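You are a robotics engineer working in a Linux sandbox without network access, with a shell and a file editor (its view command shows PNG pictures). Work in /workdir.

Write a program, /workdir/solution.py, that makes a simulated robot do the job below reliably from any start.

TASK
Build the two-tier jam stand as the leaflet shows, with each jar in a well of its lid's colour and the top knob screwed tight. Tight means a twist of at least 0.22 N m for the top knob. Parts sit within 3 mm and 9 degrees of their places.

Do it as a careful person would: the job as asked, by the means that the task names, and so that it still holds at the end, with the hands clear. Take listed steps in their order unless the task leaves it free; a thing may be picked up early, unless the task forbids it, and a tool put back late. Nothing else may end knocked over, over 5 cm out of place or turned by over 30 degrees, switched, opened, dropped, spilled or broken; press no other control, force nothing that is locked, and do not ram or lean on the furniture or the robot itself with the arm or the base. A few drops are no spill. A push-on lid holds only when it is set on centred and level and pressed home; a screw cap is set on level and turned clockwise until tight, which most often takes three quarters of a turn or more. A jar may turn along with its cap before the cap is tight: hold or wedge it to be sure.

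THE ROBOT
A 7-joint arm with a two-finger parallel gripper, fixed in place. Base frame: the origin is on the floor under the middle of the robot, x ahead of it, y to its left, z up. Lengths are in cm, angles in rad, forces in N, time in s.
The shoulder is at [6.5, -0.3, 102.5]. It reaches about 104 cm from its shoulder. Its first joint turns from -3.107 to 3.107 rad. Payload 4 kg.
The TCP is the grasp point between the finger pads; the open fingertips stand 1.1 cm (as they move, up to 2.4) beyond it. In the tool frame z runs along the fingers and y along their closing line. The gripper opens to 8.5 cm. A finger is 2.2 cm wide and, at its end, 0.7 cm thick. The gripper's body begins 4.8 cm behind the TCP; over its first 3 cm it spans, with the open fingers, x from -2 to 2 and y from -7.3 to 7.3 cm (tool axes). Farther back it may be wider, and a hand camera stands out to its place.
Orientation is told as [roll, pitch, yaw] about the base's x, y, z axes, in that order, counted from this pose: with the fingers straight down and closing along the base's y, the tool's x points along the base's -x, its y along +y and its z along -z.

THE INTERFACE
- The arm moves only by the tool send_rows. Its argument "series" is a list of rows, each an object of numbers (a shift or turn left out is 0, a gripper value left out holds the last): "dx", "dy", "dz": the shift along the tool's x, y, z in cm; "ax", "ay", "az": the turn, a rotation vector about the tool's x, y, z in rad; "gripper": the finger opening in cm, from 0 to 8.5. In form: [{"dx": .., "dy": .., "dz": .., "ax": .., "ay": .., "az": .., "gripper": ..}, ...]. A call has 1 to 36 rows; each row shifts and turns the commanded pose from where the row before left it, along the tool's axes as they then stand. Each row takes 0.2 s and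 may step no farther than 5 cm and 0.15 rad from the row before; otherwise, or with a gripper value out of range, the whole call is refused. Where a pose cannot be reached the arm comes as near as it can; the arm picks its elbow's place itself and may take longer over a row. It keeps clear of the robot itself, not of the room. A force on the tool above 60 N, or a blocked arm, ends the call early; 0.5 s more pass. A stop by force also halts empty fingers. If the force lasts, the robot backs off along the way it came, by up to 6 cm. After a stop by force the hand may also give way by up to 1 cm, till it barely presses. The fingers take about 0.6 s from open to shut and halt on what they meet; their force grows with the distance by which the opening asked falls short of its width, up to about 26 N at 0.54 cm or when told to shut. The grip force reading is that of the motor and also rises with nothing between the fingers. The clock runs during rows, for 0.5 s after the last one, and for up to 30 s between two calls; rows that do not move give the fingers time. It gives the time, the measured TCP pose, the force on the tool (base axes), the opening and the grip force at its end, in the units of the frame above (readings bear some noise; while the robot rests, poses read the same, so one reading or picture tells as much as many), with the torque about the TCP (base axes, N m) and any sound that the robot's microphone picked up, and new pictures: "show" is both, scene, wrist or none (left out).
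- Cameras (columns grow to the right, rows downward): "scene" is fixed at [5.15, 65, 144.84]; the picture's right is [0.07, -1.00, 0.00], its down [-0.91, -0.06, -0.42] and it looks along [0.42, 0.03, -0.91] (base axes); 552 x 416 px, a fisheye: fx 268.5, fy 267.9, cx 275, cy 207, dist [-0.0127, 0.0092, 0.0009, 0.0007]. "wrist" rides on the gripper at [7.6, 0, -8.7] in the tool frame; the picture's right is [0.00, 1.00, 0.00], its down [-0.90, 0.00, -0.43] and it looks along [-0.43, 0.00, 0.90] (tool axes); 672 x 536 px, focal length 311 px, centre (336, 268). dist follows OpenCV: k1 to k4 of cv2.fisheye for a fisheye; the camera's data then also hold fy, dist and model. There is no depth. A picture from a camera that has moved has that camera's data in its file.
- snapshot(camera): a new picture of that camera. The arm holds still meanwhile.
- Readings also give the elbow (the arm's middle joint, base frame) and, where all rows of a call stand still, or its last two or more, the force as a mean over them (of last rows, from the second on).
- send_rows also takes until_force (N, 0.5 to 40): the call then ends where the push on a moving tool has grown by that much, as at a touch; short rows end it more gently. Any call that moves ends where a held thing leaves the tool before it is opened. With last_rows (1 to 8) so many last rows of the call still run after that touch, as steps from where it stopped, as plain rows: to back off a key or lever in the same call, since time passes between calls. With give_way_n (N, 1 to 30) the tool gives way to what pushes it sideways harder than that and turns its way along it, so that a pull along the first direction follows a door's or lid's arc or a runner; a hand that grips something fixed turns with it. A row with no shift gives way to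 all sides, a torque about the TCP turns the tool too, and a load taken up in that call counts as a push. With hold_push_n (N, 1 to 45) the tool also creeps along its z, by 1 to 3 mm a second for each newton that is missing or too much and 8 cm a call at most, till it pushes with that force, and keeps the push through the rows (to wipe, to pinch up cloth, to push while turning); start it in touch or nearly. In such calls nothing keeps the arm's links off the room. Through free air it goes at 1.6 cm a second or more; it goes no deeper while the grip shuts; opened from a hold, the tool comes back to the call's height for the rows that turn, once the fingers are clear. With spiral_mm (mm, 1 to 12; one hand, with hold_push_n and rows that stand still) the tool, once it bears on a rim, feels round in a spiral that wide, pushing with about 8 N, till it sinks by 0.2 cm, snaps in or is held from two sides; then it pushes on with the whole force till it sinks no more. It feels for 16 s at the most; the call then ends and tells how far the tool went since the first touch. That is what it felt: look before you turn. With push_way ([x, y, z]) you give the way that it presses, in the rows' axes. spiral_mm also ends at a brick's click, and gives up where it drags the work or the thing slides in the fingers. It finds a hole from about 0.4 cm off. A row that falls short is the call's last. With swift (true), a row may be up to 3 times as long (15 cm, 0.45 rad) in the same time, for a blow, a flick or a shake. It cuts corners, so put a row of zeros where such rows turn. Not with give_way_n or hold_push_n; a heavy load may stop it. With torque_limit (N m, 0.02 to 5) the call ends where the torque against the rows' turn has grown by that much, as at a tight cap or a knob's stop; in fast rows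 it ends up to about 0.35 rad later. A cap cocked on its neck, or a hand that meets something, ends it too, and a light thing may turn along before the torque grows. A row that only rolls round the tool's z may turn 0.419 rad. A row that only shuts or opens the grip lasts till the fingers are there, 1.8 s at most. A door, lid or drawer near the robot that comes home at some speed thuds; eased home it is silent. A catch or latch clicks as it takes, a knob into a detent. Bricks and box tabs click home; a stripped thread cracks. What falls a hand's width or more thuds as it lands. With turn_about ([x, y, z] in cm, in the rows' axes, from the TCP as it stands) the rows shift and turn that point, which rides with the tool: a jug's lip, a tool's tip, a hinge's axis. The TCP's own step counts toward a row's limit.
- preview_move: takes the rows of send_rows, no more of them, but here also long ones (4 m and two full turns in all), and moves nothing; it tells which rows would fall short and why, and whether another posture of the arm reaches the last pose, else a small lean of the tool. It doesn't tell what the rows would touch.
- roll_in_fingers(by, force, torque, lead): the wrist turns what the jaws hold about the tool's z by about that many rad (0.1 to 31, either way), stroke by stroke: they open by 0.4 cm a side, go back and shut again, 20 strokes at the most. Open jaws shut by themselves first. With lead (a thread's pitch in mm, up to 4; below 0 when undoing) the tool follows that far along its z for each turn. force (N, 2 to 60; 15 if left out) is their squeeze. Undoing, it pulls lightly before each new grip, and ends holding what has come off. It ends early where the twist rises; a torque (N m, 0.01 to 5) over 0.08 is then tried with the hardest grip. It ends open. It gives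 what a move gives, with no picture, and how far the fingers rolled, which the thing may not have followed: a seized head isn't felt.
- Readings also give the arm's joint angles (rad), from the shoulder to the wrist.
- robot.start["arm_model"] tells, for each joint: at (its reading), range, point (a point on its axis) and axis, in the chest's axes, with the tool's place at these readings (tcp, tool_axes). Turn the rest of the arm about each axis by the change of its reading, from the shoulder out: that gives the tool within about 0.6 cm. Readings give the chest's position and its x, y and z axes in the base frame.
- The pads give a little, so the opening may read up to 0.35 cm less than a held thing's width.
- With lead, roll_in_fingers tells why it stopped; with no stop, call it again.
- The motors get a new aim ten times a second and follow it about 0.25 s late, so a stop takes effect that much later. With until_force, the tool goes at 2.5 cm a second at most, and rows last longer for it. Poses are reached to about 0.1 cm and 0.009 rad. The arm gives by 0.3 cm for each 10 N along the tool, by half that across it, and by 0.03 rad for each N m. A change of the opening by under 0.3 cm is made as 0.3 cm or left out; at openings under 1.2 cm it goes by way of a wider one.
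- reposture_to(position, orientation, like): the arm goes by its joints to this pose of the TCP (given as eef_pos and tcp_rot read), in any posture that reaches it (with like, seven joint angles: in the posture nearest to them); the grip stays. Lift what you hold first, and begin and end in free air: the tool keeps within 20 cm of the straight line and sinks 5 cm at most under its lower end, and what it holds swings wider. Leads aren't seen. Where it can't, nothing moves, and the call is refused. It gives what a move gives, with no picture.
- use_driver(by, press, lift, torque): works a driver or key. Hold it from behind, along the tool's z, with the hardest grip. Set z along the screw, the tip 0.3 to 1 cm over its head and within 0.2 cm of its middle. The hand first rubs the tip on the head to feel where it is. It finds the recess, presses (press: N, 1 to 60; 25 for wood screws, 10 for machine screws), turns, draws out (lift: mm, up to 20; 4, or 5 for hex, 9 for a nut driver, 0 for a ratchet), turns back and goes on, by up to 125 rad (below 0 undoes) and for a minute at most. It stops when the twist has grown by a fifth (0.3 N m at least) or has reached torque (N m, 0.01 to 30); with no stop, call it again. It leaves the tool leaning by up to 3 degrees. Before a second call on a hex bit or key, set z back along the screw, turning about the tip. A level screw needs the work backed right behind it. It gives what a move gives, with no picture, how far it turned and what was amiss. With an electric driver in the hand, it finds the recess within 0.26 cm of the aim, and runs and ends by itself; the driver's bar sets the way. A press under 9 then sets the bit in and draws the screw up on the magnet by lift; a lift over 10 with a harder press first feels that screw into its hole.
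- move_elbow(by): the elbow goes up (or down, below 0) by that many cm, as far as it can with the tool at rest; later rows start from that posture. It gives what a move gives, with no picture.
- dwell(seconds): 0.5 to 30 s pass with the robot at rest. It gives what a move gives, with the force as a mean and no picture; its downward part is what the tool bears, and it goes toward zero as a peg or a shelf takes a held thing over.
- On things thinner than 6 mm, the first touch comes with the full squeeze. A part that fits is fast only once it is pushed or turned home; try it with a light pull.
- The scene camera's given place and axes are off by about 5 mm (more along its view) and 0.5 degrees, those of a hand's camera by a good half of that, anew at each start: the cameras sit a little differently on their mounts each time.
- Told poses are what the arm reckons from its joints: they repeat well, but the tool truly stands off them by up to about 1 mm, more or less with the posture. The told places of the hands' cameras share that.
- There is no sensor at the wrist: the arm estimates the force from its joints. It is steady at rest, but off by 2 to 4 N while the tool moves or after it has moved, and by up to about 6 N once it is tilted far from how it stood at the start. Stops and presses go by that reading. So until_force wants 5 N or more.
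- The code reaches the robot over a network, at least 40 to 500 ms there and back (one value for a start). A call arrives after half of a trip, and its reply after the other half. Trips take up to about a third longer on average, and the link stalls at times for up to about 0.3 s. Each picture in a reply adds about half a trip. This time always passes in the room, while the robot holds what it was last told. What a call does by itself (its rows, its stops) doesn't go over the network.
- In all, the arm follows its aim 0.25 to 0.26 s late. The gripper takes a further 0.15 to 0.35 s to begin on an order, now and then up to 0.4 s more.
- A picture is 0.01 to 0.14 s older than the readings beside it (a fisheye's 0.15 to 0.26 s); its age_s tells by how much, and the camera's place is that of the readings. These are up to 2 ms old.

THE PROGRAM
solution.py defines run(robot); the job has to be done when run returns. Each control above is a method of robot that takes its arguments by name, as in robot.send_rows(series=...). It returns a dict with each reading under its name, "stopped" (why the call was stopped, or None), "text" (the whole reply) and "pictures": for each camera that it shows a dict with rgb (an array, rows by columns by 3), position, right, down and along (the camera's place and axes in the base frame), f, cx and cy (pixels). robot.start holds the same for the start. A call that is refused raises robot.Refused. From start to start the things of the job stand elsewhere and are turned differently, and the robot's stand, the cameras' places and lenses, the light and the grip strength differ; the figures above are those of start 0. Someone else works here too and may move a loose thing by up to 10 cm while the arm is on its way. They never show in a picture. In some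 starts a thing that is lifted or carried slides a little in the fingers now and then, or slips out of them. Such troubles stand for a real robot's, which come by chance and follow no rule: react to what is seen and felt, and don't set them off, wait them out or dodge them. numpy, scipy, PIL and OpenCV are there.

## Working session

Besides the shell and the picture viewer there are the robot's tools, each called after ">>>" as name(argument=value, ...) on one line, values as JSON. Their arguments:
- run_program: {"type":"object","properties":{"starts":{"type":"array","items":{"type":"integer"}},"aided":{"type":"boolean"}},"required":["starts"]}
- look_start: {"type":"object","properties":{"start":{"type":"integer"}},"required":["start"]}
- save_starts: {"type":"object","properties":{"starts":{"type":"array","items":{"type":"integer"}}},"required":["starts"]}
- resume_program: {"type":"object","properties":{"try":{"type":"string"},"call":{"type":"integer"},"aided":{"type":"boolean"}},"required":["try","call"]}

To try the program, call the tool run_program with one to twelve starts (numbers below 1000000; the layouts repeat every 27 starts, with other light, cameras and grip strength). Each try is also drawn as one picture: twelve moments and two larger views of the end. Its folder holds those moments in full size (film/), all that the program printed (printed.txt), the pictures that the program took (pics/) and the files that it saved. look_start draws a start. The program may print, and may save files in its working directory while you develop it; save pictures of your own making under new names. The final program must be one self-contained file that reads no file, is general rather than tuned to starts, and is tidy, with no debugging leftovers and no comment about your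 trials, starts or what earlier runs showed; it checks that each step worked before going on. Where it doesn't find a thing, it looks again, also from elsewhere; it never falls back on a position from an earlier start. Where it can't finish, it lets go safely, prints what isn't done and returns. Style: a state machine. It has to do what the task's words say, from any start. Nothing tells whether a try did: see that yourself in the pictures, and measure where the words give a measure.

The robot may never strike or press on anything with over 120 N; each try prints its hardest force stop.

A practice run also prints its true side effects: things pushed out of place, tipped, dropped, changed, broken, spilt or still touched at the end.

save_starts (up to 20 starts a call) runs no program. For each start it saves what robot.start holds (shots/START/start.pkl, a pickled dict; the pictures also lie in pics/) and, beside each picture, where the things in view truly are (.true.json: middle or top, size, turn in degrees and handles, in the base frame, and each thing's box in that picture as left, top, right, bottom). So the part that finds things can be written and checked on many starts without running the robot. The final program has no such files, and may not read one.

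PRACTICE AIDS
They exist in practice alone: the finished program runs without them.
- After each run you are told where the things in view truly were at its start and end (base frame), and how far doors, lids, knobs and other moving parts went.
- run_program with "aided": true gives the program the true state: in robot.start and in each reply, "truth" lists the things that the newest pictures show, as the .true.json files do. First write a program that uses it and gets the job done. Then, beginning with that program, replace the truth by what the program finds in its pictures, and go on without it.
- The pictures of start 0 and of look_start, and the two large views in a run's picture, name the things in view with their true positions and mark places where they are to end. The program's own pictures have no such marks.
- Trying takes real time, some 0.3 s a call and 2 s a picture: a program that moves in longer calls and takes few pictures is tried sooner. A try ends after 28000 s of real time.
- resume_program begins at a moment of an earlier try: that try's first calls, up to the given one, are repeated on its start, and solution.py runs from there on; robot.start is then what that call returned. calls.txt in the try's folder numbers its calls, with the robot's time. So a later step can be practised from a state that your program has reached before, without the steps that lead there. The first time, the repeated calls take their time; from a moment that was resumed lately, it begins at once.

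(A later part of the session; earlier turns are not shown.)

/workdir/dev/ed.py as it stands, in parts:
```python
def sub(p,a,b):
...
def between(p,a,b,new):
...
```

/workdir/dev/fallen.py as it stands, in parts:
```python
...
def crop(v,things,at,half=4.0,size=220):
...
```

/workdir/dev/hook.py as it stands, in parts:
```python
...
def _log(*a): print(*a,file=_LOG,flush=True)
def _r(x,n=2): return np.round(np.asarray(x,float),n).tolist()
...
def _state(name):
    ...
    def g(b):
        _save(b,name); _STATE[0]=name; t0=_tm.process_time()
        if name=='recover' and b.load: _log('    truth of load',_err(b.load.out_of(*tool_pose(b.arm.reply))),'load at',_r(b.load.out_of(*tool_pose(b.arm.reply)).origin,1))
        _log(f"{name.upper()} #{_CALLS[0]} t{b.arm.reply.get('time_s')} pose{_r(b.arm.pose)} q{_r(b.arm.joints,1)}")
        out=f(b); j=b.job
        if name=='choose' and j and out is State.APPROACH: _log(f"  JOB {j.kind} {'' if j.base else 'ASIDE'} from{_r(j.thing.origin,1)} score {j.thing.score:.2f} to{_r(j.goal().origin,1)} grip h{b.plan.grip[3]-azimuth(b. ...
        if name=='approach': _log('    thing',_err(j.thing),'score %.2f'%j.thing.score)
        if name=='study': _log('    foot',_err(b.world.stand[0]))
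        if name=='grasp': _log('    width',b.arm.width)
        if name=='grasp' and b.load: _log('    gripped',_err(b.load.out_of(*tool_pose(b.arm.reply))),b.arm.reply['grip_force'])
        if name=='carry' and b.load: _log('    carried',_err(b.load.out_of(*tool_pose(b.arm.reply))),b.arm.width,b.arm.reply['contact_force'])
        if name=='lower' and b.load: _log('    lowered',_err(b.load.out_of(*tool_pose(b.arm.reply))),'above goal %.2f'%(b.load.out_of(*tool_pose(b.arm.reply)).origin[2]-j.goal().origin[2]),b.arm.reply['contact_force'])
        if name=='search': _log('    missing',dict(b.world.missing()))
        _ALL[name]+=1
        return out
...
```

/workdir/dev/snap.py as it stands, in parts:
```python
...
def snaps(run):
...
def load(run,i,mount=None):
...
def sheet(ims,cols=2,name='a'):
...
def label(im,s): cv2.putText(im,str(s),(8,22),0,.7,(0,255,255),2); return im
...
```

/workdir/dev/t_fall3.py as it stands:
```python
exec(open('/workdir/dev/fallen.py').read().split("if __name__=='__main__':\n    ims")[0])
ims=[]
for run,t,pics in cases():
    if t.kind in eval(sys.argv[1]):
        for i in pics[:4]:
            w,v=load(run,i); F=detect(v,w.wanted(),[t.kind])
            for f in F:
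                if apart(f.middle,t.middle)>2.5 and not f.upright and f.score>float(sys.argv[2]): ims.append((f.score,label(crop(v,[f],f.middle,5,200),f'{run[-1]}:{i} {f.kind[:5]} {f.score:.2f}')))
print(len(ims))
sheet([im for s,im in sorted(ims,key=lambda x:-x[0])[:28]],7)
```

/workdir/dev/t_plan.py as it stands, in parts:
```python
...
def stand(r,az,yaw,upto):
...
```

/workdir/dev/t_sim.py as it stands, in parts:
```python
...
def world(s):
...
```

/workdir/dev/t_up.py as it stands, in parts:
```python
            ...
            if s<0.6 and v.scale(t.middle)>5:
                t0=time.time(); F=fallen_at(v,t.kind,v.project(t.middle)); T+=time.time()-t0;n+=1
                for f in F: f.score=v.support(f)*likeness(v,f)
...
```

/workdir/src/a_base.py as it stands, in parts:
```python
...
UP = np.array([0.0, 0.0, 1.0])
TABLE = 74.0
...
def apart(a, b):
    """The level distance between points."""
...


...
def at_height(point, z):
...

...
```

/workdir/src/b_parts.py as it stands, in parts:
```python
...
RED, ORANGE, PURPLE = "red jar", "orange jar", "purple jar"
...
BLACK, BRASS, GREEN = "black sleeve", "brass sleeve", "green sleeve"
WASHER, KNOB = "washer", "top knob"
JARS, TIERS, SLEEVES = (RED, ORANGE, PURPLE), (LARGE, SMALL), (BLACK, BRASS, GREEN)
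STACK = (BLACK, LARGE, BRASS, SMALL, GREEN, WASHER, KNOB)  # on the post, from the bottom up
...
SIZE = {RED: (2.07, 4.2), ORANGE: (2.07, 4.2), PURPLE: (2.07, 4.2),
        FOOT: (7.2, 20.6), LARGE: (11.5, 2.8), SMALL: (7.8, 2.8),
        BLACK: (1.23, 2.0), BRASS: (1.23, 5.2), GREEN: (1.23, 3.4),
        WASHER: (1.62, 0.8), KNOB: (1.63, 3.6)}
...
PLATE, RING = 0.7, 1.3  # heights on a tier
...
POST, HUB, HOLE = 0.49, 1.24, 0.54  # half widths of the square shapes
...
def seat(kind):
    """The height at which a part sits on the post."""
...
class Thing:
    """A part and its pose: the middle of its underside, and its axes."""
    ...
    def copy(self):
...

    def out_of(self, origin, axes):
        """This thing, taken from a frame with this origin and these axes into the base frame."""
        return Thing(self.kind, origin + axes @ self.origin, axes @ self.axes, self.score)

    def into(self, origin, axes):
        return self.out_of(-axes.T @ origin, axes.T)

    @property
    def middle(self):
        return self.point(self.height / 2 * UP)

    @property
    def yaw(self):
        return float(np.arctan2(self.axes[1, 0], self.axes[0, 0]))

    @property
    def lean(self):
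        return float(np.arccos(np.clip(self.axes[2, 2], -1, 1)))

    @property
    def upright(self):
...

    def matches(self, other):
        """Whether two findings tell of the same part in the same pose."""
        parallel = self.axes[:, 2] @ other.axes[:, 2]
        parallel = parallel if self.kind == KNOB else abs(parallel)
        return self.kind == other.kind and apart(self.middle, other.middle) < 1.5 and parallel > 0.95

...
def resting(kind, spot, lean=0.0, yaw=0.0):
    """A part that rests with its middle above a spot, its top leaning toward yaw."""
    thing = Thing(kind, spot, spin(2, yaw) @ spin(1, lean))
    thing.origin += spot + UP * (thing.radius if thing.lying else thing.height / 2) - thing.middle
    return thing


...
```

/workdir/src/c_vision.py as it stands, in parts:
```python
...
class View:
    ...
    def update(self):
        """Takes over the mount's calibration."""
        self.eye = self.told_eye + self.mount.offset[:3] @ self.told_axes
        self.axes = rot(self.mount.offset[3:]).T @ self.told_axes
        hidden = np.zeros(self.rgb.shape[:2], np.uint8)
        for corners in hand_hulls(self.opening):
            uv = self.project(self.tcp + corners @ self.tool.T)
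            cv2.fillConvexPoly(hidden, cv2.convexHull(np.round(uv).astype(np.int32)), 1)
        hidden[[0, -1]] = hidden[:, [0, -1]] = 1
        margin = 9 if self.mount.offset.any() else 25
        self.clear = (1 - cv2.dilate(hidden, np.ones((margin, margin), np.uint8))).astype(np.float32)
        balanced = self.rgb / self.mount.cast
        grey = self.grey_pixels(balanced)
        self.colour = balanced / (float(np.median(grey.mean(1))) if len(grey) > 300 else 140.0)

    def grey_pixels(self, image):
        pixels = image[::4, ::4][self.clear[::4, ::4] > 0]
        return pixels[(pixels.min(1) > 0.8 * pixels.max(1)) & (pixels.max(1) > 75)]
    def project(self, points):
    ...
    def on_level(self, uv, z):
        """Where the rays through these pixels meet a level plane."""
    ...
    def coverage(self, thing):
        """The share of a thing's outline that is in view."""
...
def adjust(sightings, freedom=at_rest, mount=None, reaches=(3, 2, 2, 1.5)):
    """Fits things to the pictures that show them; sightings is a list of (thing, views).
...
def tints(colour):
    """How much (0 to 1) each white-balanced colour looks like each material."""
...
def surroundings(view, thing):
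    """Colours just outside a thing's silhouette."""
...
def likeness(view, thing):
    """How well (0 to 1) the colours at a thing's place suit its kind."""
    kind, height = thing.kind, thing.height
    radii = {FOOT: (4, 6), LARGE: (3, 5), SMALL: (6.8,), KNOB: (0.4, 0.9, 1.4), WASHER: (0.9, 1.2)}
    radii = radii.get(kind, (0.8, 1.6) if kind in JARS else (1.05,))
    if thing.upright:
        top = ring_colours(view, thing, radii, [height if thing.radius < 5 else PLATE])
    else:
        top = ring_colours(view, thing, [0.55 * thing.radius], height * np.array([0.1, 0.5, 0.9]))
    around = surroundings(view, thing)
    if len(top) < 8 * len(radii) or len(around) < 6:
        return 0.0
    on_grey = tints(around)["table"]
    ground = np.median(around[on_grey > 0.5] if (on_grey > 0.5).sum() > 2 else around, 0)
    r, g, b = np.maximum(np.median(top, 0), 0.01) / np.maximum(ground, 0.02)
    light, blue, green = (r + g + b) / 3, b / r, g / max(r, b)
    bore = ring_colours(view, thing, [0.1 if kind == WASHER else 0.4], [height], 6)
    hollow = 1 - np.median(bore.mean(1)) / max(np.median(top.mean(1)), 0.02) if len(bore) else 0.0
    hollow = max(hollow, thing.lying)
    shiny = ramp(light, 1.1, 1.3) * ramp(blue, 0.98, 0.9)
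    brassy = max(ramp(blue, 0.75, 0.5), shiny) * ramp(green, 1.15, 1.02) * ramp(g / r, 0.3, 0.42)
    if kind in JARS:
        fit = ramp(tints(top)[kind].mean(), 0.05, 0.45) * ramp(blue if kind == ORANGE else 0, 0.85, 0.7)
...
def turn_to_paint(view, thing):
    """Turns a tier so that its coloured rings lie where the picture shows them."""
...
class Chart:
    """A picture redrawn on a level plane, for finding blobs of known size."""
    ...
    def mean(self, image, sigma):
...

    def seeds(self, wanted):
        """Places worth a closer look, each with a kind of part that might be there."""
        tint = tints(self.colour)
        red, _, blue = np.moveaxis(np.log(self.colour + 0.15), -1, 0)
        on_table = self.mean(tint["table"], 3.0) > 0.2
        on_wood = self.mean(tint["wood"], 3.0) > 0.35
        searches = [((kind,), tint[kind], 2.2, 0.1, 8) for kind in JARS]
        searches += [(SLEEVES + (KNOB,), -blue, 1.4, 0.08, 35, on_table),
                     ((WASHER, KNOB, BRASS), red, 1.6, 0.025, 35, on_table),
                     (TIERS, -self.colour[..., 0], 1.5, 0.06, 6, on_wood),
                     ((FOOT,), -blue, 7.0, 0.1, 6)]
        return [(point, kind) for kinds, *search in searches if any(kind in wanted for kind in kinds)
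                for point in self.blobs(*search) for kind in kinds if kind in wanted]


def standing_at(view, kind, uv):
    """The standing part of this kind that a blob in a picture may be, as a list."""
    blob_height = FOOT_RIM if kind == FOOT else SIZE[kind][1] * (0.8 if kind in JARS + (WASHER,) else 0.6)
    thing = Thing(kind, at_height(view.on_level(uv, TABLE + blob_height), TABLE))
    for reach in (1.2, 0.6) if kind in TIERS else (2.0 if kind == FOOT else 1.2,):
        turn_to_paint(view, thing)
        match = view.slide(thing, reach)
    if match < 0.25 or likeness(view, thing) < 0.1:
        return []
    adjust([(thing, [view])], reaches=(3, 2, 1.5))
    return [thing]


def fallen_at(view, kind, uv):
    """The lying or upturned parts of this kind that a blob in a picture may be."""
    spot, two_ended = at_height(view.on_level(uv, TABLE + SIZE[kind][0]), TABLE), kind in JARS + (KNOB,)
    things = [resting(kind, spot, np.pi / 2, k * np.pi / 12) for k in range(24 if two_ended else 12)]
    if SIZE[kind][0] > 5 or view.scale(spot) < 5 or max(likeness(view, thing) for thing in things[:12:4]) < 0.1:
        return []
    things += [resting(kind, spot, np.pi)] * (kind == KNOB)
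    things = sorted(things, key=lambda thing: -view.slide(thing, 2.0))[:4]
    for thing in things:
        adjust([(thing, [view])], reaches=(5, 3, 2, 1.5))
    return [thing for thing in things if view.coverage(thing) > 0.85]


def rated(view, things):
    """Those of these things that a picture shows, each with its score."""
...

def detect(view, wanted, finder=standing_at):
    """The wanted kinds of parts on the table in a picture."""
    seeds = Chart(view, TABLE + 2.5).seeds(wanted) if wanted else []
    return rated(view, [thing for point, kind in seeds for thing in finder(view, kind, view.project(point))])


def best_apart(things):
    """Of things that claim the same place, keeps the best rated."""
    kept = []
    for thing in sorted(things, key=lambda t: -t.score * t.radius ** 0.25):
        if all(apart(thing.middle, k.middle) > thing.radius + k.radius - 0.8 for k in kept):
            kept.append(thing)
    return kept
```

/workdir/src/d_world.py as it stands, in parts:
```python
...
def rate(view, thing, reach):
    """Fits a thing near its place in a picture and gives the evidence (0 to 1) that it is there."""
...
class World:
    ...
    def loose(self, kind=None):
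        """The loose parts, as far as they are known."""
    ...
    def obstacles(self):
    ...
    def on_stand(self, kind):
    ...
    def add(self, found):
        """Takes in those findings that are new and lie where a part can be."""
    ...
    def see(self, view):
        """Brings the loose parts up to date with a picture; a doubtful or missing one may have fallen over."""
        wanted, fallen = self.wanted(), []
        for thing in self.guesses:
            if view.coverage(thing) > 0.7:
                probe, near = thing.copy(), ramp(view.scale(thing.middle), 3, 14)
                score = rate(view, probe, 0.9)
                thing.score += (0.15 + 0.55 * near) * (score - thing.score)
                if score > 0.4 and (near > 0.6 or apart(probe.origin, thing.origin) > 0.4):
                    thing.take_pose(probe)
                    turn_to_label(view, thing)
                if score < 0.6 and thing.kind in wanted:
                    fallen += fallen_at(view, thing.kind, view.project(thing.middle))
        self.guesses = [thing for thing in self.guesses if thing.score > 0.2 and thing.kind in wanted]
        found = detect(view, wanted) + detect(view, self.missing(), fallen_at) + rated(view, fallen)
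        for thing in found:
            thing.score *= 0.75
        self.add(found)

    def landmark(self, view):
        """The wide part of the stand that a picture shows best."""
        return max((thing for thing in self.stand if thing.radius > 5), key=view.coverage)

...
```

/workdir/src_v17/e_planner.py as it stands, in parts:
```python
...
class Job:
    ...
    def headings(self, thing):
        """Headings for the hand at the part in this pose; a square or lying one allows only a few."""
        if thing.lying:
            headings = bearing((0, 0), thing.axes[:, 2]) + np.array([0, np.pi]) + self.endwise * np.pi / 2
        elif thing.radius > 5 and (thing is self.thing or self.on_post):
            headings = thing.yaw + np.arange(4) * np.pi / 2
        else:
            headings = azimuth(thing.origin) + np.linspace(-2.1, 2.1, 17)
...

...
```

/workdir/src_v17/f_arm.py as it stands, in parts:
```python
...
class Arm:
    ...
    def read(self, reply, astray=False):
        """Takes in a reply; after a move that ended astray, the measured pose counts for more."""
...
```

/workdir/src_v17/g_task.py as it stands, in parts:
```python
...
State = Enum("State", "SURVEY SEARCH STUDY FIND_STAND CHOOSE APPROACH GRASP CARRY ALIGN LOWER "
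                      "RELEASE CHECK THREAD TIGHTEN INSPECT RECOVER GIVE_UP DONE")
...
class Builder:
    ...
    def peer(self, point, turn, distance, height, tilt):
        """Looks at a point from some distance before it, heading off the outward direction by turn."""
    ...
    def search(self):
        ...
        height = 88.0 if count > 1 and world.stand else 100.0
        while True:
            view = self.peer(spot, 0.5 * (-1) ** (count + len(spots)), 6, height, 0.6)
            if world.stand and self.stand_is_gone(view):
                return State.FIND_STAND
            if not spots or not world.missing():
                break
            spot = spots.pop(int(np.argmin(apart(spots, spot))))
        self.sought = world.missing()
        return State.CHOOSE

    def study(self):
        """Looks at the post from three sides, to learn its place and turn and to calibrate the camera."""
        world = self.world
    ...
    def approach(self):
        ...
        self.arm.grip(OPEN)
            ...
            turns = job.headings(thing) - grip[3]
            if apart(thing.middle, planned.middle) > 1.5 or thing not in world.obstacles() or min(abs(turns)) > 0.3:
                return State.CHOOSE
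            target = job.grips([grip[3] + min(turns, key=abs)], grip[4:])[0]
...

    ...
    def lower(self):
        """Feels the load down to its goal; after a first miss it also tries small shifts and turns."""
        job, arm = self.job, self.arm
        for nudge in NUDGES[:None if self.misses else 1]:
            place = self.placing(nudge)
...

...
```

```bash
cd /workdir && cat > /tmp/e5.py <<'EOF'
exec(open('/workdir/dev/ed.py').read())
# levels
sub('src/c_vision.py','def standing_at(view, kind, uv):','def standing_at(view, kind, uv, level):')
sub('src/c_vision.py','at_height(view.on_level(uv, TABLE + blob_height), TABLE))','at_height(view.on_level(uv, level + blob_height), level))')
sub('src/c_vision.py','def fallen_at(view, kind, uv):','def fallen_at(view, kind, uv, level):')
sub('src/c_vision.py','at_height(view.on_level(uv, TABLE + SIZE[kind][0]), TABLE)','at_height(view.on_level(uv, level + SIZE[kind][0]), level)')
between('src/c_vision.py','def detect(','def best_apart','''def detect(view, wanted, finder=standing_at, base=None):
    """The wanted kinds of parts in a picture, on the table or else on a wide part that is their base."""
    level = base.origin[2] + (PLATE + RING) / 2 if base else TABLE
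    seeds = Chart(view, level + 2.5).seeds(wanted, base) if wanted else []
    return rated(view, [thing for point, kind in seeds for thing in finder(view, kind, view.project(point), level)])


''')
sub('src/c_vision.py','def seeds(self, wanted):','def seeds(self, wanted, base):')
sub('src/c_vision.py','''        on_table = self.mean(tint["table"], 3.0) > 0.2
        on_wood = self.mean(tint["wood"], 3.0) > 0.35
        searches = [((kind,), tint[kind], 2.2, 0.1, 8) for kind in JARS]
        searches += [(SLEEVES + (KNOB,), -blue, 1.4, 0.08, 35, on_table),
                     ((WASHER, KNOB, BRASS), red, 1.6, 0.025, 35, on_table),
''','''        within = apart(self.points, base.origin) < base.radius + 1 if base else True
        on_ground = within if base else self.mean(tint["table"], 3.0) > 0.2
        on_wood = self.mean(tint["wood"], 3.0) > 0.35
        searches = [((kind,), tint[kind], 2.2, 0.1, 8, within) for kind in JARS]
        searches += [(SLEEVES + (KNOB,), -blue, 1.4, 0.08, 35, on_ground),
                     ((WASHER, KNOB, BRASS), red, 1.6, 0.025, 35, on_ground),
''')
between('src/c_vision.py','''    around = surroundings(view, thing)
''','''    r, g, b =''','''    around = np.ones((6, 3)) if thing.level > TABLE + 0.4 else surroundings(view, thing)
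    if len(top) < 8 * len(radii) or len(around) < 6:
        return 0.0
    on_grey = tints(around)["table"]
    ground = np.median(around[on_grey > 0.5] if (on_grey > 0.5).sum() > 2 else around, 0)
''')
sub('src/b_parts.py','''    def matches(self, other):''','''    @property
    def level(self):
        """The height of what the thing rests on."""
        return self.middle[2] - (self.radius if self.lying else self.height / 2)

    def matches(self, other):''')
sub('src/b_parts.py','''    thing.origin += spot + UP * (thing.radius if thing.lying else thing.height / 2) - thing.middle
''','''    thing.origin += spot - at_height(thing.middle, thing.level)
''')
sub('src/d_world.py','''fallen_at(view, thing.kind, view.project(thing.middle))''','''fallen_at(view, thing.kind, view.project(thing.middle), thing.level)''')
sub('src/d_world.py','''    def landmark(self, view):''','''    def see_on_parts(self, view):
        """Looks for missing parts where they may have fallen on others: on a wide one, or down the post."""
        missing = [kind for kind in self.missing() if SIZE[kind][0] < 5]
        for base in [thing for thing in self.obstacles() if thing.radius > 5 and view.coverage(thing) > 0.3]:
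            self.add(detect(view, missing, standing_at, base) + detect(view, missing, fallen_at, base))
        kind = next((kind for kind in STACK if not self.on_stand(kind)), None)
        if kind in self.missing():
            part = Thing(kind, at_height(self.stand[0].origin, seat(kind)))
            turn_to_paint(view, part)
            if view.coverage(part) > 0.5 and rate(view, part.copy(), 0.4) > 0.5:
                self.stand.append(part)

    def examine(self, place, views):
        """Fits the height and lean of a part that has fallen on another, at about this place."""
        for thing in self.loose():
            if apart(thing.middle, place) < 2.5 and thing.level > TABLE + 0.4:
                adjust([(thing, views)], lambda _: np.diag([1, 1, 0.5, 0.2, 0.2, 0.2]), reaches=(6, 4, 3, 2, 1.5))

    def landmark(self, view):''')
sub('src/g_task.py','''                return State.FIND_STAND
            if not spots or not world.missing():
                break
''','''                return State.FIND_STAND
            if world.stand:
                world.see_on_parts(view)
            for thing in [thing for thing in world.loose() if thing not in known]:
                views = [self.peer(thing.middle, turn, 14, thing.level + 13, 0.75) for turn in (-0.9, 0.9)]
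                world.examine(thing.middle, views)
            if not spots or not world.missing():
                break
''')
sub('src/g_task.py','''        while True:
            view = self.peer(spot,''','''        while True:
            known = world.loose()
            view = self.peer(spot,''')
sub('src/g_task.py','''            if apart(thing.middle, planned.middle) > 1.5 or thing not in world.obstacles() or min(abs(turns)) > 0.3:
''','''            moved = apart(thing.middle, planned.middle) > 1.5 or thing.axes[:, 2] @ planned.axes[:, 2] < 0.9
            if moved or min(abs(turns)) > 0.3 or thing not in world.loose() + world.stand:
''')
sub('src/g_task.py','''        """Feels the load down to its goal; after a first miss it also tries small shifts and turns."""''','''        """Feels the load down to its goal; with a tier or after a miss, it also tries small shifts and turns."""''')
sub('src/g_task.py','NUDGES[:None if self.misses else 1]','NUDGES[:None if self.misses or job.kind in TIERS else 1]')
EOF
python /tmp/e5.py && sed -i 's/F=detect(v,w.wanted(),\[t.kind\])/F=best_apart(detect(v,w.wanted())+detect(v,[t.kind],fallen_at))/' dev/t_fall2.py dev/t_fall3.py && sed -i 's/v.project(t.middle)); T/v.project(t.middle),TABLE); T/' dev/t_up.py && cat > dev/t_onp.py <<'EOF'
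exec(open('/workdir/dev/fallen.py').read().split("if __name__=='__main__':\n    ims")[0])
ims=[]
for run in sys.argv[2:]:
    S=snaps(run); n=0
    for i,d in enumerate(S):
        if d['state'] not in('study','check','search','inspect'): continue
        w,v=load(run,i)
        if not any(t.radius>5 and v.coverage(t)>.5 for t in w.obstacles()) or n>7: continue
        n+=1; w.missing=w.wanted; g=list(w.guesses); st=list(w.stand); t0=time.time(); w.see_on_parts(v)
        print(run,i,round(time.time()-t0,1),[(t.kind,round(t.score,2)) for t in w.guesses+w.stand if t not in g+st],flush=True)
        for t in w.guesses+w.stand:
            if t not in g+st: ims.append((t.score,label(crop(v,[t],t.middle,5,200),f'{run[-1]}:{i} {t.kind[:5]} {t.score:.2f}')))
sheet([im for s,im in sorted(ims,key=lambda x:-x[0])[:14]],7,sys.argv[1])
EOF
python dev/t_onp.py a 015_start3 & python dev/t_onp.py b 015_start4; wait; python -c "
import cv2,numpy as np
cv2.imwrite('pics/a.png',np.vstack([cv2.imread('pics/a.png'),cv2.imread('pics/b.png')]))"
```

```text
015_start4 9 7.1 [('orange jar', 0.66), ('orange jar', 0.59), ('orange jar', 0.56), ('orange jar', 0.48), ('top knob', 0.53), ('top knob', 0.52), ('top knob', 0.52), ('top knob', 0.52)]
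015_start3 9 7.2 [('orange jar', 0.65), ('orange jar', 0.55), ('orange jar', 0.53), ('orange jar', 0.53), ('top knob', 0.5), ('top knob', 0.49)]
015_start3 10 10.1 [('orange jar', 0.52), ('orange jar', 0.47), ('orange jar', 0.44), ('orange jar', 0.44), ('orange jar', 0.43), ('brass sleeve', 0.45), ('orange jar', 0.37), ('black sleeve', 0.4), ('orange jar', 0.35), ('top knob', 0.53), ('top knob', 0.48), ('top knob', 0.48), ('top knob', 0.47), ('top knob', 0.44), ('top knob', 0.43), ('top knob', 0.42), ('top knob', 0.41), ('brass sleeve', 0.43), ('brass sleeve', 0.32)]
015_start4 10 10.6 [('orange jar', 0.57), ('orange jar', 0.55), ('orange jar', 0.49), ('orange jar', 0.49), ('black sleeve', 0.54), ('orange jar', 0.42), ('orange jar', 0.39), ('top knob', 0.41), ('top knob', 0.51), ('top knob', 0.51), ('top knob', 0.5), ('top knob', 0.49), ('orange jar', 0.46), ('orange jar', 0.45), ('top knob', 0.44), ('top knob', 0.42), ('top knob', 0.42)]
015_start3 11 13.5 [('orange jar', 0.69), ('orange jar', 0.63), ('black sleeve', 0.39), ('top knob', 0.46), ('top knob', 0.45), ('orange jar', 0.56), ('top knob', 0.48), ('orange jar', 0.43), ('orange jar', 0.43), ('black sleeve', 0.44), ('orange jar', 0.53), ('top knob', 0.48), ('top knob', 0.45), ('orange jar', 0.42), ('orange jar', 0.42), ('top knob', 0.43)]
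015_start4 11 16.3 [('top knob', 0.3), ('orange jar', 0.74), ('orange jar', 0.66), ('orange jar', 0.65), ('orange jar', 0.52), ('black sleeve', 0.36), ('orange jar', 0.49), ('orange jar', 0.48), ('orange jar', 0.48), ('top knob', 0.48), ('black sleeve', 0.5), ('brass sleeve', 0.32), ('orange jar', 0.69), ('orange jar', 0.55), ('orange jar', 0.55), ('orange jar', 0.5), ('orange jar', 0.49), ('top knob', 0.49), ('top knob', 0.47), ('black sleeve', 0.44), ('orange jar', 0.52), ('top knob', 0.48), ('orange jar', 0.45), ('top knob', 0.47), ('top knob', 0.45), ('orange jar', 0.42), ('orange jar', 0.42), ('top knob', 0.4)]
015_start3 19 12.3 [('orange jar', 0.55), ('top knob', 0.53), ('black sleeve', 0.44), ('top knob', 0.4), ('top knob', 0.5), ('orange jar', 0.44), ('orange jar', 0.41), ('brass sleeve', 0.3), ('orange jar', 0.52), ('orange jar', 0.49), ('orange jar', 0.46), ('orange jar', 0.46), ('brass sleeve', 0.33), ('top knob', 0.53), ('top knob', 0.52), ('top knob', 0.52), ('top knob', 0.44)]
015_start4 19 10.8 [('orange jar', 0.54), ('orange jar', 0.53), ('orange jar', 0.51), ('orange jar', 0.44), ('top knob', 0.53), ('top knob', 0.52), ('top knob', 0.49), ('top knob', 0.48), ('brass sleeve', 0.36), ('orange jar', 0.77), ('orange jar', 0.67), ('top knob', 0.64), ('top knob', 0.44), ('top knob', 0.48), ('orange jar', 0.41), ('top knob', 0.42)]
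015_start3 20 9.8 [('top knob', 0.42), ('orange jar', 0.7), ('orange jar', 0.56), ('orange jar', 0.53), ('orange jar', 0.5), ('orange jar', 0.47), ('black sleeve', 0.54), ('top knob', 0.49), ('orange jar', 0.42), ('top knob', 0.52), ('top knob', 0.51), ('orange jar', 0.47), ('top knob', 0.48), ('top knob', 0.48), ('top knob', 0.43), ('top knob', 0.43), ('brass sleeve', 0.3)]
015_start4 20 10.3 [('top knob', 0.49), ('orange jar', 0.58), ('orange jar', 0.52), ('orange jar', 0.5), ('orange jar', 0.45), ('black sleeve', 0.5), ('top knob', 0.46), ('brass sleeve', 0.35), ('orange jar', 0.51), ('orange jar', 0.5), ('top knob', 0.5), ('orange jar', 0.44), ('top knob', 0.46), ('top knob', 0.44), ('top knob', 0.41)]
015_start3 21 17.6 [('orange jar', 0.58), ('top knob', 0.59), ('orange jar', 0.52), ('top knob', 0.48), ('orange jar', 0.43), ('top knob', 0.43), ('black sleeve', 0.42), ('black sleeve', 0.58), ('orange jar', 0.49), ('top knob', 0.47), ('orange jar', 0.43), ('top knob', 0.44), ('top knob', 0.44), ('orange jar', 0.41), ('orange jar', 0.4), ('orange jar', 0.39), ('orange jar', 0.63), ('orange jar', 0.58), ('orange jar', 0.56), ('top knob', 0.48), ('black sleeve', 0.37), ('orange jar', 0.53), ('orange jar', 0.48), ('top knob', 0.5), ('brass sleeve', 0.38)]
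015_start4 21 18.1 [('orange jar', 0.68), ('orange jar', 0.67), ('orange jar', 0.53), ('orange jar', 0.51), ('orange jar', 0.5), ('orange jar', 0.48), ('top knob', 0.49), ('brass sleeve', 0.31), ('orange jar', 0.68), ('orange jar', 0.62), ('top knob', 0.6), ('orange jar', 0.51), ('black sleeve', 0.47), ('top knob', 0.42), ('black sleeve', 0.58), ('orange jar', 0.48), ('top knob', 0.48), ('top knob', 0.47), ('orange jar', 0.42), ('top knob', 0.44), ('orange jar', 0.39), ('orange jar', 0.39), ('orange jar', 0.39)]
015_start4 23 14.6 [('orange jar', 0.58), ('orange jar', 0.48), ('orange jar', 0.46), ('black sleeve', 0.5), ('top knob', 0.53), ('top knob', 0.52), ('top knob', 0.5), ('top knob', 0.5), ('brass sleeve', 0.36), ('brass sleeve', 0.32), ('orange jar', 0.62), ('top knob', 0.39), ('top knob', 0.37), ('black sleeve', 0.34), ('orange jar', 0.49), ('top knob', 0.51), ('black sleeve', 0.47), ('orange jar', 0.4)]
015_start4 24 10.6 [('orange jar', 0.57), ('orange jar', 0.56), ('orange jar', 0.52), ('orange jar', 0.52), ('black sleeve', 0.59), ('orange jar', 0.45), ('orange jar', 0.44), ('top knob', 0.45), ('orange jar', 0.49), ('top knob', 0.51), ('top knob', 0.51), ('top knob', 0.46), ('orange jar', 0.44), ('top knob', 0.44), ('orange jar', 0.41), ('top knob', 0.42)]
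```

View /workdir/pics/a.png

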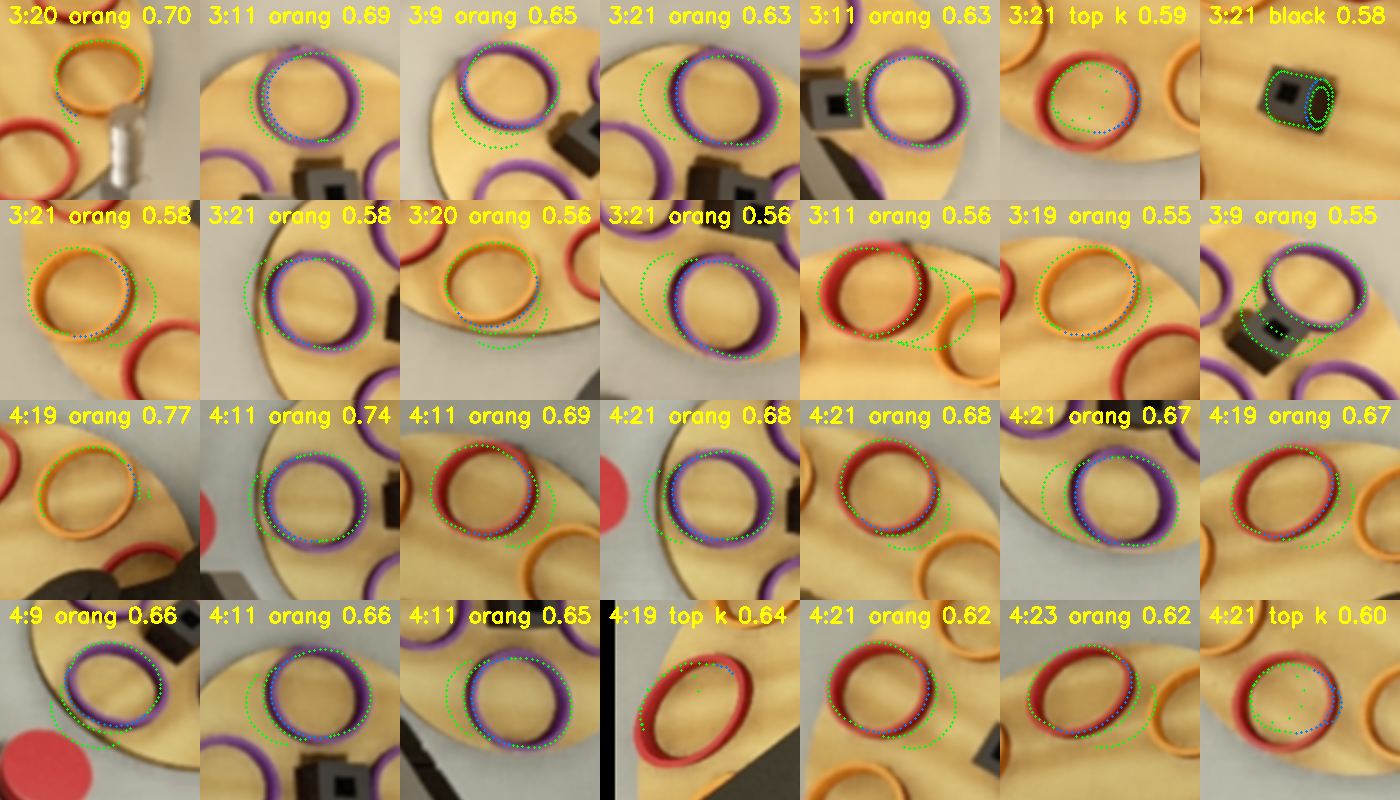

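```bash
cd /workdir && cat > /tmp/e6.py <<'EOF'
exec(open('/workdir/dev/ed.py').read())
between('src/c_vision.py','''    around = np.ones((6, 3))''','''    r, g, b =''','''    around = surroundings(view, thing)
    if len(top) < 8 * len(radii) or len(around) < 6:
        return 0.0
    on_grey = tints(around)["table"]
    ground = np.median(around[on_grey > 0.5] if (on_grey > 0.5).sum() > 2 else around, 0)
    if thing.level > TABLE + 0.4:
        on_grey, ground = np.ones(len(around)), view.wood if kind in (ORANGE, BRASS, KNOB) else np.ones(3)
''')
sub('src/c_vision.py','''if len(grey) > 300 else 140.0)
''','''if len(grey) > 300 else 140.0)
        pixels = self.colour[::4, ::4][self.clear[::4, ::4] > 0]
        self.wood = np.median(np.vstack([pixels[(tints(pixels)["wood"] > 0.9) & (pixels[:, 0] > 0.8)], np.ones(3)]), 0)
''')
sub('src/d_world.py','''            self.add(detect(view, missing, standing_at, base) + detect(view, missing, fallen_at, base))
''','''            found = detect(view, missing, standing_at, base) + detect(view, missing, fallen_at, base)
            self.add(thing for thing in found if 2 * HUB < apart(thing.middle, base.origin) < base.radius)
''')
EOF
python /tmp/e6.py; python dev/t_onp.py a 015_start3 & python dev/t_onp.py b 015_start4; wait; python -c "
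import cv2,numpy as np
cv2.imwrite('pics/a.png',np.vstack([cv2.imread('pics/a.png'),cv2.imread('pics/b.png')]))"
```

```text
015_start3 9 2.5 []
015_start4 9 3.1 []
015_start4 10 2.9 []
015_start3 10 4.4 [('orange jar', 0.46), ('orange jar', 0.35), ('orange jar', 0.39)]
015_start4 11 3.7 [('red jar', 0.31)]
015_start3 11 4.1 [('orange jar', 0.33)]
015_start4 19 2.5 [('purple jar', 0.3)]
015_start4 20 2.4 [('orange jar', 0.38), ('red jar', 0.33)]
015_start3 19 4.0 []
015_start4 21 3.9 [('purple jar', 0.3)]
015_start3 20 4.1 [('orange jar', 0.53), ('orange jar', 0.42), ('orange jar', 0.42), ('orange jar', 0.38), ('orange jar', 0.37), ('orange jar', 0.3)]
015_start4 23 3.5 [('purple jar', 0.37)]
015_start3 21 4.8 []
015_start4 24 3.0 []
```

View /workdir/pics/a.png

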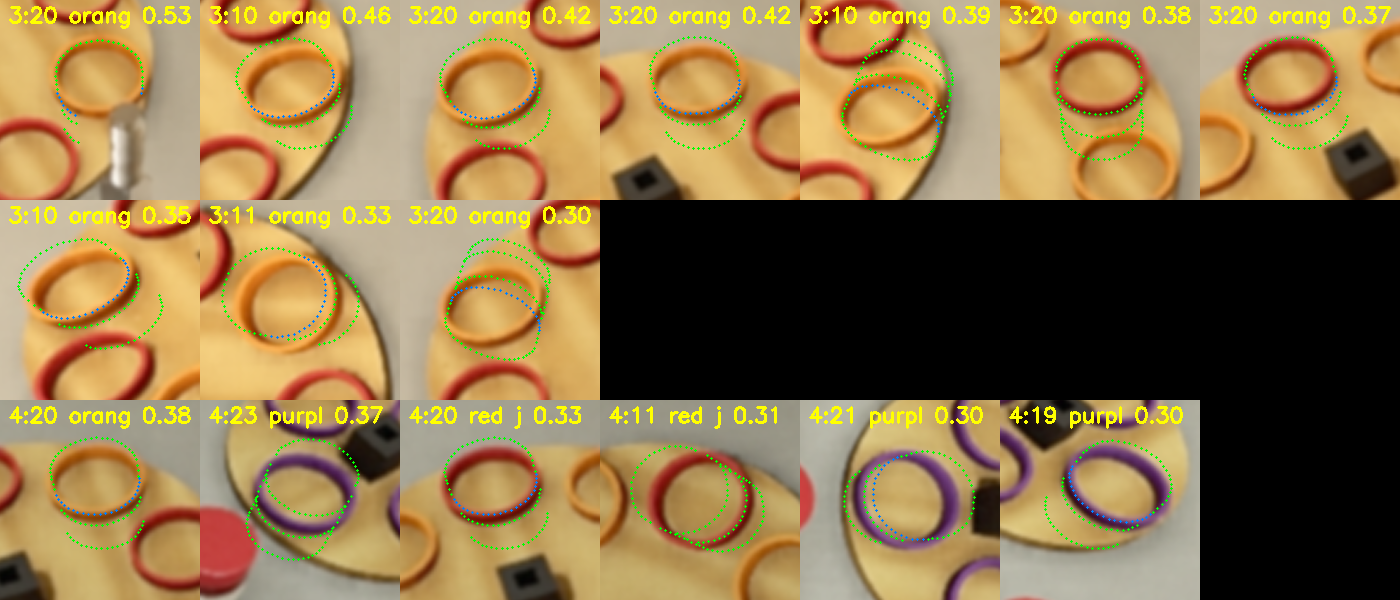

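```bash
cd /workdir && cat > /tmp/e7.py <<'EOF'
exec(open('/workdir/dev/ed.py').read())
sub('src/d_world.py','''            self.add(thing for thing in found if 2 * HUB < apart(thing.middle, base.origin) < base.radius)
''','''            self.add(thing for thing in found if 2 * HUB < apart(thing.middle, base.origin) < base.radius
                     and thing.score > 0.4 and (thing.poise > 0.2 or thing.kind not in JARS))
''')
sub('src/e_planner.py','''        if thing.lying:
            headings = bearing''','''        if np.sin(thing.lean) > 0.2:
            headings = bearing''')
sub('dev/hook.py','''        if name=='search': _log('    missing',dict(b.world.missing()))''','''        if name=='search': _log('    missing',dict(b.world.missing()),'FALLEN',[(t.kind,_r(t.middle,1),round(np.degrees(t.lean)),round(float(t.score),2)) for t in b.world.loose() if t.lean>.1 or t.level>74.4])''')
sub('dev/hook.py','''score {j.thing.score:.2f} to''','''lean {j.thing.lean:.1f}>{j.place.lean:.1f} score {j.thing.score:.2f} to''')
EOF
python /tmp/e7.py; ./build.sh hook; timeout 500 python dev/t_sim.py 2>&1 | tail -14 | cut -c1-200
```

```text
2395 solution.py
7 foot r 72 missing {}
   *bra(r60 h0.0 t0.30 0s) *red(r58 h0.0 t0.15 0s) *pur(r53 h0.0 t0.30 1s) *foo(r72 h0.3 t0.93 1s) bla(r58 h-0.3 t0.93 2s) lar(r79 h-0.2 t1.05 2s) red(r63 h-1.1 t0.15 0s) ora(r55 h0.0 t0.15 0s) ora(r7
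1 foot r 54 missing {}
   *sma(r69 h0.6 t0.30 1s) bla(r31 h-1.3 t0.93 2s) lar(r61 h1.3 t0.93 2s) red(r39 h0.0 t0.15 0s) ora(r56 h1.1 t0.45 0s) ora(r55 h0.0 t0.00 0s) red(r38 h0.3 t0.15 0s) red(r79 h-0.5 t0.60 7s) ora(r54 h0
12 foot r 65 missing {'top knob': 1}
   *red(r56 h-0.0 t0.30 0s) *bra(r49 h0.0 t0.30 0s) *foo(r65 h-0.6 t0.93 1s) bla(r78 h0.8 t0.93 1s) lar(r79 h-0.9 t0.93 1s) ora(r47 h0.3 t0.15 0s) red(r62 h0.3 t0.00 0s) red(r60 h0.0 t0.00 0s) ora(r36
20 foot r 54 missing {}
   *bra(r59 h0.0 t0.30 1s) *red(r66 h0.0 t0.15 0s) *gre(r50 h0.0 t0.30 0s) bla(r56 h-0.8 t0.93 2s) lar(r59 h-0.6 t0.93 2s) red(r42 h0.5 t0.00 0s) ora(r44 h-0.3 t0.00 0s) ora(r70 h0.3 t0.30 0s) red(r51
21 foot r 62 missing {'green sleeve': 1}
   *ora(r46 h0.3 t0.00 0s) *foo(r62 h0.6 t0.93 1s) bla(r73 h0.3 t0.93 1s) lar(r67 h-0.7 t0.93 1s) ora(r56 h0.0 t0.15 0s) red(r66 h-0.5 t0.30 2s) red(r40 h0.5 t0.00 0s) ora(r74 h0.0 t0.45 1s) ora(r41 h
25 foot r 46 missing {}
   *bra(r34 h0.5 t0.00 0s) *gre(r58 h0.0 t0.30 0s) bla(r43 h1.1 t0.93 2s) lar(r67 h1.0 t0.93 1s) ora(r29 h0.0 t-0.15 0s) red(r61 h0.0 t0.00 0s) red(r64 h-0.3 t0.30 1s) ora(r67 h-0.0 t0.30 0s) ora(r63 
4 foot r 67 missing {}
   *red(r54 h-0.0 t0.15 0s) *foo(r67 h-0.1 t0.93 1s) bla(r54 h-0.8 t0.93 1s) lar(r70 h-0.8 t0.93 1s) red(r63 h-1.1 t0.15 0s) ora(r51 h-0.3 t0.00 0s) ora(r41 h0.0 t0.00 0s) red(r55 h0.0 t0.45 0s) red(r
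```

>>> run_program(starts=[3,4,5,6], aided=true)

```text
start 3: the program ran to its end; ended at 1810 s after 607 calls; force stops 0; side effects: none; picture: runs/025_start3/film.png
truly, at the start (base frame, cm): jam stand foot middle [49.3, 49.9, 84.3], turned -48.0 degrees; large tier middle [18.5, 71.4, 75.4], turned -40.0 degrees; small tier middle [57.6, 32.7, 75.4], turned -38.0 degrees; strawberry jam jar middle [74.1, 2.7, 76.1], turned -72.0 degrees; marmalade jar middle [77.8, 22.2, 76.1], turned 160.0 degrees; strawberry jam jar middle [31.4, 39.9, 76.1], turned -113.0 degrees; marmalade jar middle [44.9, 11.4, 76.1], turned -100.0 degrees; strawberry jam jar middle [51.2, 20.2, 76.1], turned 34.0 degrees; marmalade jar middle [37.6, 21.6, 76.1], turned -100.0 degrees; strawberry jam jar middle [65.9, -4.3, 76.1], turned 42.0 degrees; marmalade jar middle [62.0, 13.0, 76.1], turned -103.0 degrees; grape jelly jar middle [13.3, 48.8, 76.1], turned 60.0 degrees; grape jelly jar middle [57.1, 6.9, 76.1], turned -22.0 degrees; grape jelly jar middle [44.9, 24.9, 76.1], turned 78.0 degrees; grape jelly jar middle [41.5, 40.4, 76.1], turned 124.0 degrees; short black sleeve middle [23.2, 48.4, 75.0], turned -23.0 degrees
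truly, at the end (base frame, cm): large tier middle [32.8, 56.0, 79.4], turned -26.0 degrees; small tier middle [32.9, 56.0, 87.4], turned -28.0 degrees; strawberry jam jar middle [40.6, 52.3, 80.8], turned -20.0 degrees; marmalade jar middle [24.7, 53.2, 80.8], turned -146.0 degrees; strawberry jam jar middle [36.6, 63.8, 80.8], turned -120.0 degrees; marmalade jar middle [41.1, 58.8, 80.8], turned -27.0 degrees; strawberry jam jar middle [29.1, 48.2, 80.8], turned 140.0 degrees; marmalade jar middle [35.7, 47.8, 80.8], turned -59.0 degrees; grape jelly jar middle [28.5, 58.3, 88.8], turned 80.0 degrees; grape jelly jar middle [30.5, 51.6, 88.8], turned 34.0 degrees; grape jelly jar middle [37.3, 53.7, 88.8], turned 135.0 degrees; grape jelly jar middle [35.2, 60.4, 88.8], turned 101.0 degrees; green sleeve middle [32.9, 56.0, 90.5], turned -1.0 degrees; thick washer middle [32.8, 56.1, 92.6], turned 160.0 degrees; top knob middle [32.8, 56.0, 94.8], turned -167.0 degrees; jam stand leaflet middle [66.6, 59.2, 87.3], turned -48.0 degrees
CARRY: stopped in row 7: the held thing left the tool; the commanded pose is now the measured one
The black sleeve has slipped out of the fingers.
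The stand is built, with each jar in its well and the knob tight.
end {'study': 2, 'grasp': 24, 'lower': 23, 'recover': 1, 'search': 1, 'inspect': 3, 'tighten': 11}

start 4: the program ran to its end; ended at 1599 s after 589 calls; force stops 0; side effects: none; picture: runs/025_start4/film.png
truly, at the start (base frame, cm): jam stand foot middle [46.1, 53.1, 84.3], turned -130.0 degrees; large tier middle [22.9, 68.2, 75.4], turned -57.0 degrees; small tier middle [64.0, 35.4, 75.4], turned -39.0 degrees; strawberry jam jar middle [59.5, 1.2, 76.1], turned -7.0 degrees; marmalade jar middle [70.8, 18.1, 76.1], turned 174.0 degrees; strawberry jam jar middle [39.1, 42.5, 76.1], turned -47.0 degrees; marmalade jar middle [49.2, 26.8, 76.1], turned 65.0 degrees; strawberry jam jar middle [52.6, 42.6, 76.1], turned 49.0 degrees; marmalade jar middle [41.2, 20.6, 76.1], turned -115.0 degrees; strawberry jam jar middle [54.9, 20.0, 76.1], turned -13.0 degrees; marmalade jar middle [80.2, 18.3, 76.1], turned -130.0 degrees; grape jelly jar middle [34.3, 37.4, 76.1], turned -57.0 degrees; grape jelly jar middle [57.9, 9.4, 76.1], turned -47.0 degrees; grape jelly jar middle [42.1, 30.0, 76.1], turned 164.0 degrees; grape jelly jar middle [74.7, 26.1, 76.1], turned -98.0 degrees; short black sleeve middle [11.1, 53.7, 75.0], turned 3.0 degrees
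truly, at the end (base frame, cm): large tier middle [37.1, 53.3, 79.4], turned -30.0 degrees; small tier middle [37.1, 53.3, 87.4], turned 58.0 degrees; strawberry jam jar middle [32.7, 45.9, 80.8], turned 21.0 degrees; marmalade jar middle [28.7, 51.1, 80.8], turned -136.0 degrees; strawberry jam jar middle [29.7, 57.7, 80.8], turned -31.0 degrees; marmalade jar middle [34.9, 61.8, 80.8], turned 67.0 degrees; strawberry jam jar middle [41.6, 60.7, 80.8], turned 81.0 degrees; marmalade jar middle [45.5, 55.4, 80.8], turned -76.0 degrees; strawberry jam jar middle [44.7, 48.9, 80.8], turned 48.0 degrees; marmalade jar middle [39.3, 45.0, 80.8], turned -109.0 degrees; grape jelly jar middle [39.8, 57.5, 88.8], turned -50.0 degrees; grape jelly jar middle [34.5, 49.0, 88.8], turned 4.0 degrees; grape jelly jar middle [32.9, 56.0, 88.8], turned -143.0 degrees; grape jelly jar middle [41.3, 50.6, 88.8], turned -33.0 degrees; green sleeve middle [37.1, 53.3, 90.5], turned -100.0 degrees; thick washer middle [37.1, 53.3, 92.6], turned 120.0 degrees
CARRY: stopped in row 6: the held thing left the tool; the commanded pose is now the measured one
The orange jar has slipped out of the fingers.
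The stand is built, with each jar in its well and the knob tight.
end {'study': 2, 'grasp': 23, 'lower': 23, 'recover': 1, 'search': 1, 'inspect': 3, 'tighten': 11}

start 5: the program ran to its end; ended at 1575 s after 560 calls; force stops 0; side effects: none; picture: runs/025_start5/film.png
truly, at the start (base frame, cm): jam stand foot middle [51.0, 30.5, 84.3], turned -54.0 degrees; large tier middle [38.9, 54.7, 75.4], turned -45.0 degrees; small tier middle [81.8, 16.0, 75.4], turned -46.0 degrees; strawberry jam jar middle [65.3, -8.1, 76.1], turned -60.0 degrees; marmalade jar middle [59.9, -13.9, 76.1], turned 147.0 degrees; strawberry jam jar middle [74.4, -1.3, 76.1], turned 30.0 degrees; marmalade jar middle [45.0, 8.4, 76.1], turned 124.0 degrees; strawberry jam jar middle [30.5, 20.5, 76.1], turned -103.0 degrees; marmalade jar middle [54.6, 12.3, 76.1], turned 64.0 degrees; strawberry jam jar middle [49.1, 0.0, 76.1], turned 31.0 degrees; marmalade jar middle [74.2, 26.5, 76.1], turned 26.0 degrees; grape jelly jar middle [59.6, 19.9, 76.1], turned 89.0 degrees; grape jelly jar middle [85.1, 1.3, 76.1], turned -75.0 degrees; grape jelly jar middle [69.9, -19.8, 76.1], turned 39.0 degrees; grape jelly jar middle [63.8, 37.1, 76.1], turned 104.0 degrees; short black sleeve middle [20.8, 44.4, 75.0], turned 120.0 degrees
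truly, at the end (base frame, cm): large tier middle [51.0, 30.6, 79.4], turned -144.0 degrees; small tier middle [51.0, 30.5, 87.4], turned -52.0 degrees; strawberry jam jar middle [44.0, 25.4, 80.8], turned 11.0 degrees; marmalade jar middle [42.5, 32.0, 80.8], turned -157.0 degrees; strawberry jam jar middle [45.9, 37.6, 80.8], turned 75.0 degrees; marmalade jar middle [52.3, 39.1, 80.8], turned 168.0 degrees; strawberry jam jar middle [58.1, 35.7, 80.8], turned -112.0 degrees; marmalade jar middle [59.6, 29.2, 80.8], turned 107.0 degrees; strawberry jam jar middle [56.0, 23.5, 80.8], turned 74.0 degrees; marmalade jar middle [49.6, 22.0, 80.8], turned 32.0 degrees; grape jelly jar middle [54.1, 26.7, 88.8], turned 66.0 degrees; grape jelly jar middle [47.9, 34.4, 88.8], turned -81.0 degrees; grape jelly jar middle [47.0, 27.4, 88.8], turned 90.0 degrees; grape jelly jar middle [54.9, 33.6, 88.8], turned 106.0 degrees; green sleeve middle [51.0, 30.6, 90.5], turned 62.0 degrees; thick washer middle [51.0, 30.6, 92.6], turned -48.0 degrees
CARRY: stopped in row 7: the held thing left the tool; the commanded pose is now the measured one
The small tier has slipped out of the fingers.
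The stand is built, with each jar in its well and the knob tight.
end {'study': 1, 'grasp': 22, 'lower': 21, 'inspect': 3, 'recover': 1, 'search': 1, 'tighten': 11}

start 6: the program ran to its end; ended at 1465 s after 554 calls; force stops 0; side effects: none; picture: runs/025_start6/film.png
truly, at the start (base frame, cm): jam stand foot middle [52.7, 31.6, 84.3], turned -47.0 degrees; large tier middle [39.9, 55.6, 75.4], turned -141.0 degrees; small tier middle [75.6, 22.9, 75.4], turned -51.0 degrees; strawberry jam jar middle [67.7, -10.2, 76.1], turned -53.0 degrees; marmalade jar middle [70.3, 7.2, 76.1], turned 68.0 degrees; strawberry jam jar middle [59.5, 20.1, 76.1], turned -119.0 degrees; marmalade jar middle [79.2, 1.5, 76.1], turned 122.0 degrees; strawberry jam jar middle [38.9, 25.2, 76.1], turned -132.0 degrees; marmalade jar middle [65.7, 13.5, 76.1], turned -4.0 degrees; strawberry jam jar middle [94.4, 0.8, 76.1], turned -80.0 degrees; marmalade jar middle [60.5, 5.4, 76.1], turned -120.0 degrees; grape jelly jar middle [51.9, 16.1, 76.1], turned 29.0 degrees; grape jelly jar middle [65.6, -1.0, 76.1], turned 121.0 degrees; grape jelly jar middle [57.3, 45.3, 76.1], turned -106.0 degrees; grape jelly jar middle [87.5, 10.1, 76.1], turned -149.0 degrees; short black sleeve middle [61.9, 41.2, 75.0], turned -111.0 degrees
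truly, at the end (base frame, cm): large tier middle [52.7, 31.6, 79.4], turned -137.0 degrees; small tier middle [52.7, 31.6, 87.4], turned -43.0 degrees; strawberry jam jar middle [46.7, 37.9, 80.8], turned -1.0 degrees; marmalade jar middle [52.4, 23.0, 80.8], turned 87.0 degrees; strawberry jam jar middle [58.6, 25.3, 80.8], turned -107.0 degrees; marmalade jar middle [44.1, 31.9, 80.8], turned 161.0 degrees; strawberry jam jar middle [59.0, 37.6, 80.8], turned -152.0 degrees; marmalade jar middle [61.4, 31.2, 80.8], turned 24.0 degrees; strawberry jam jar middle [46.4, 25.7, 80.8], turned -18.0 degrees; marmalade jar middle [53.1, 40.3, 80.8], turned -88.0 degrees; grape jelly jar middle [56.1, 35.2, 88.8], turned 14.0 degrees; grape jelly jar middle [49.0, 35.0, 88.8], turned 131.0 degrees; grape jelly jar middle [56.2, 28.2, 88.8], turned -120.0 degrees; grape jelly jar middle [49.3, 28.0, 88.8], turned -125.0 degrees; green sleeve middle [52.7, 31.7, 90.5], turned -131.0 degrees; thick washer middle [52.8, 31.6, 92.6], turned -106.0 degrees
The stand is built, with each jar in its well and the knob tight.
end {'study': 1, 'grasp': 21, 'lower': 21, 'search': 1, 'inspect': 3, 'tighten': 12}
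```

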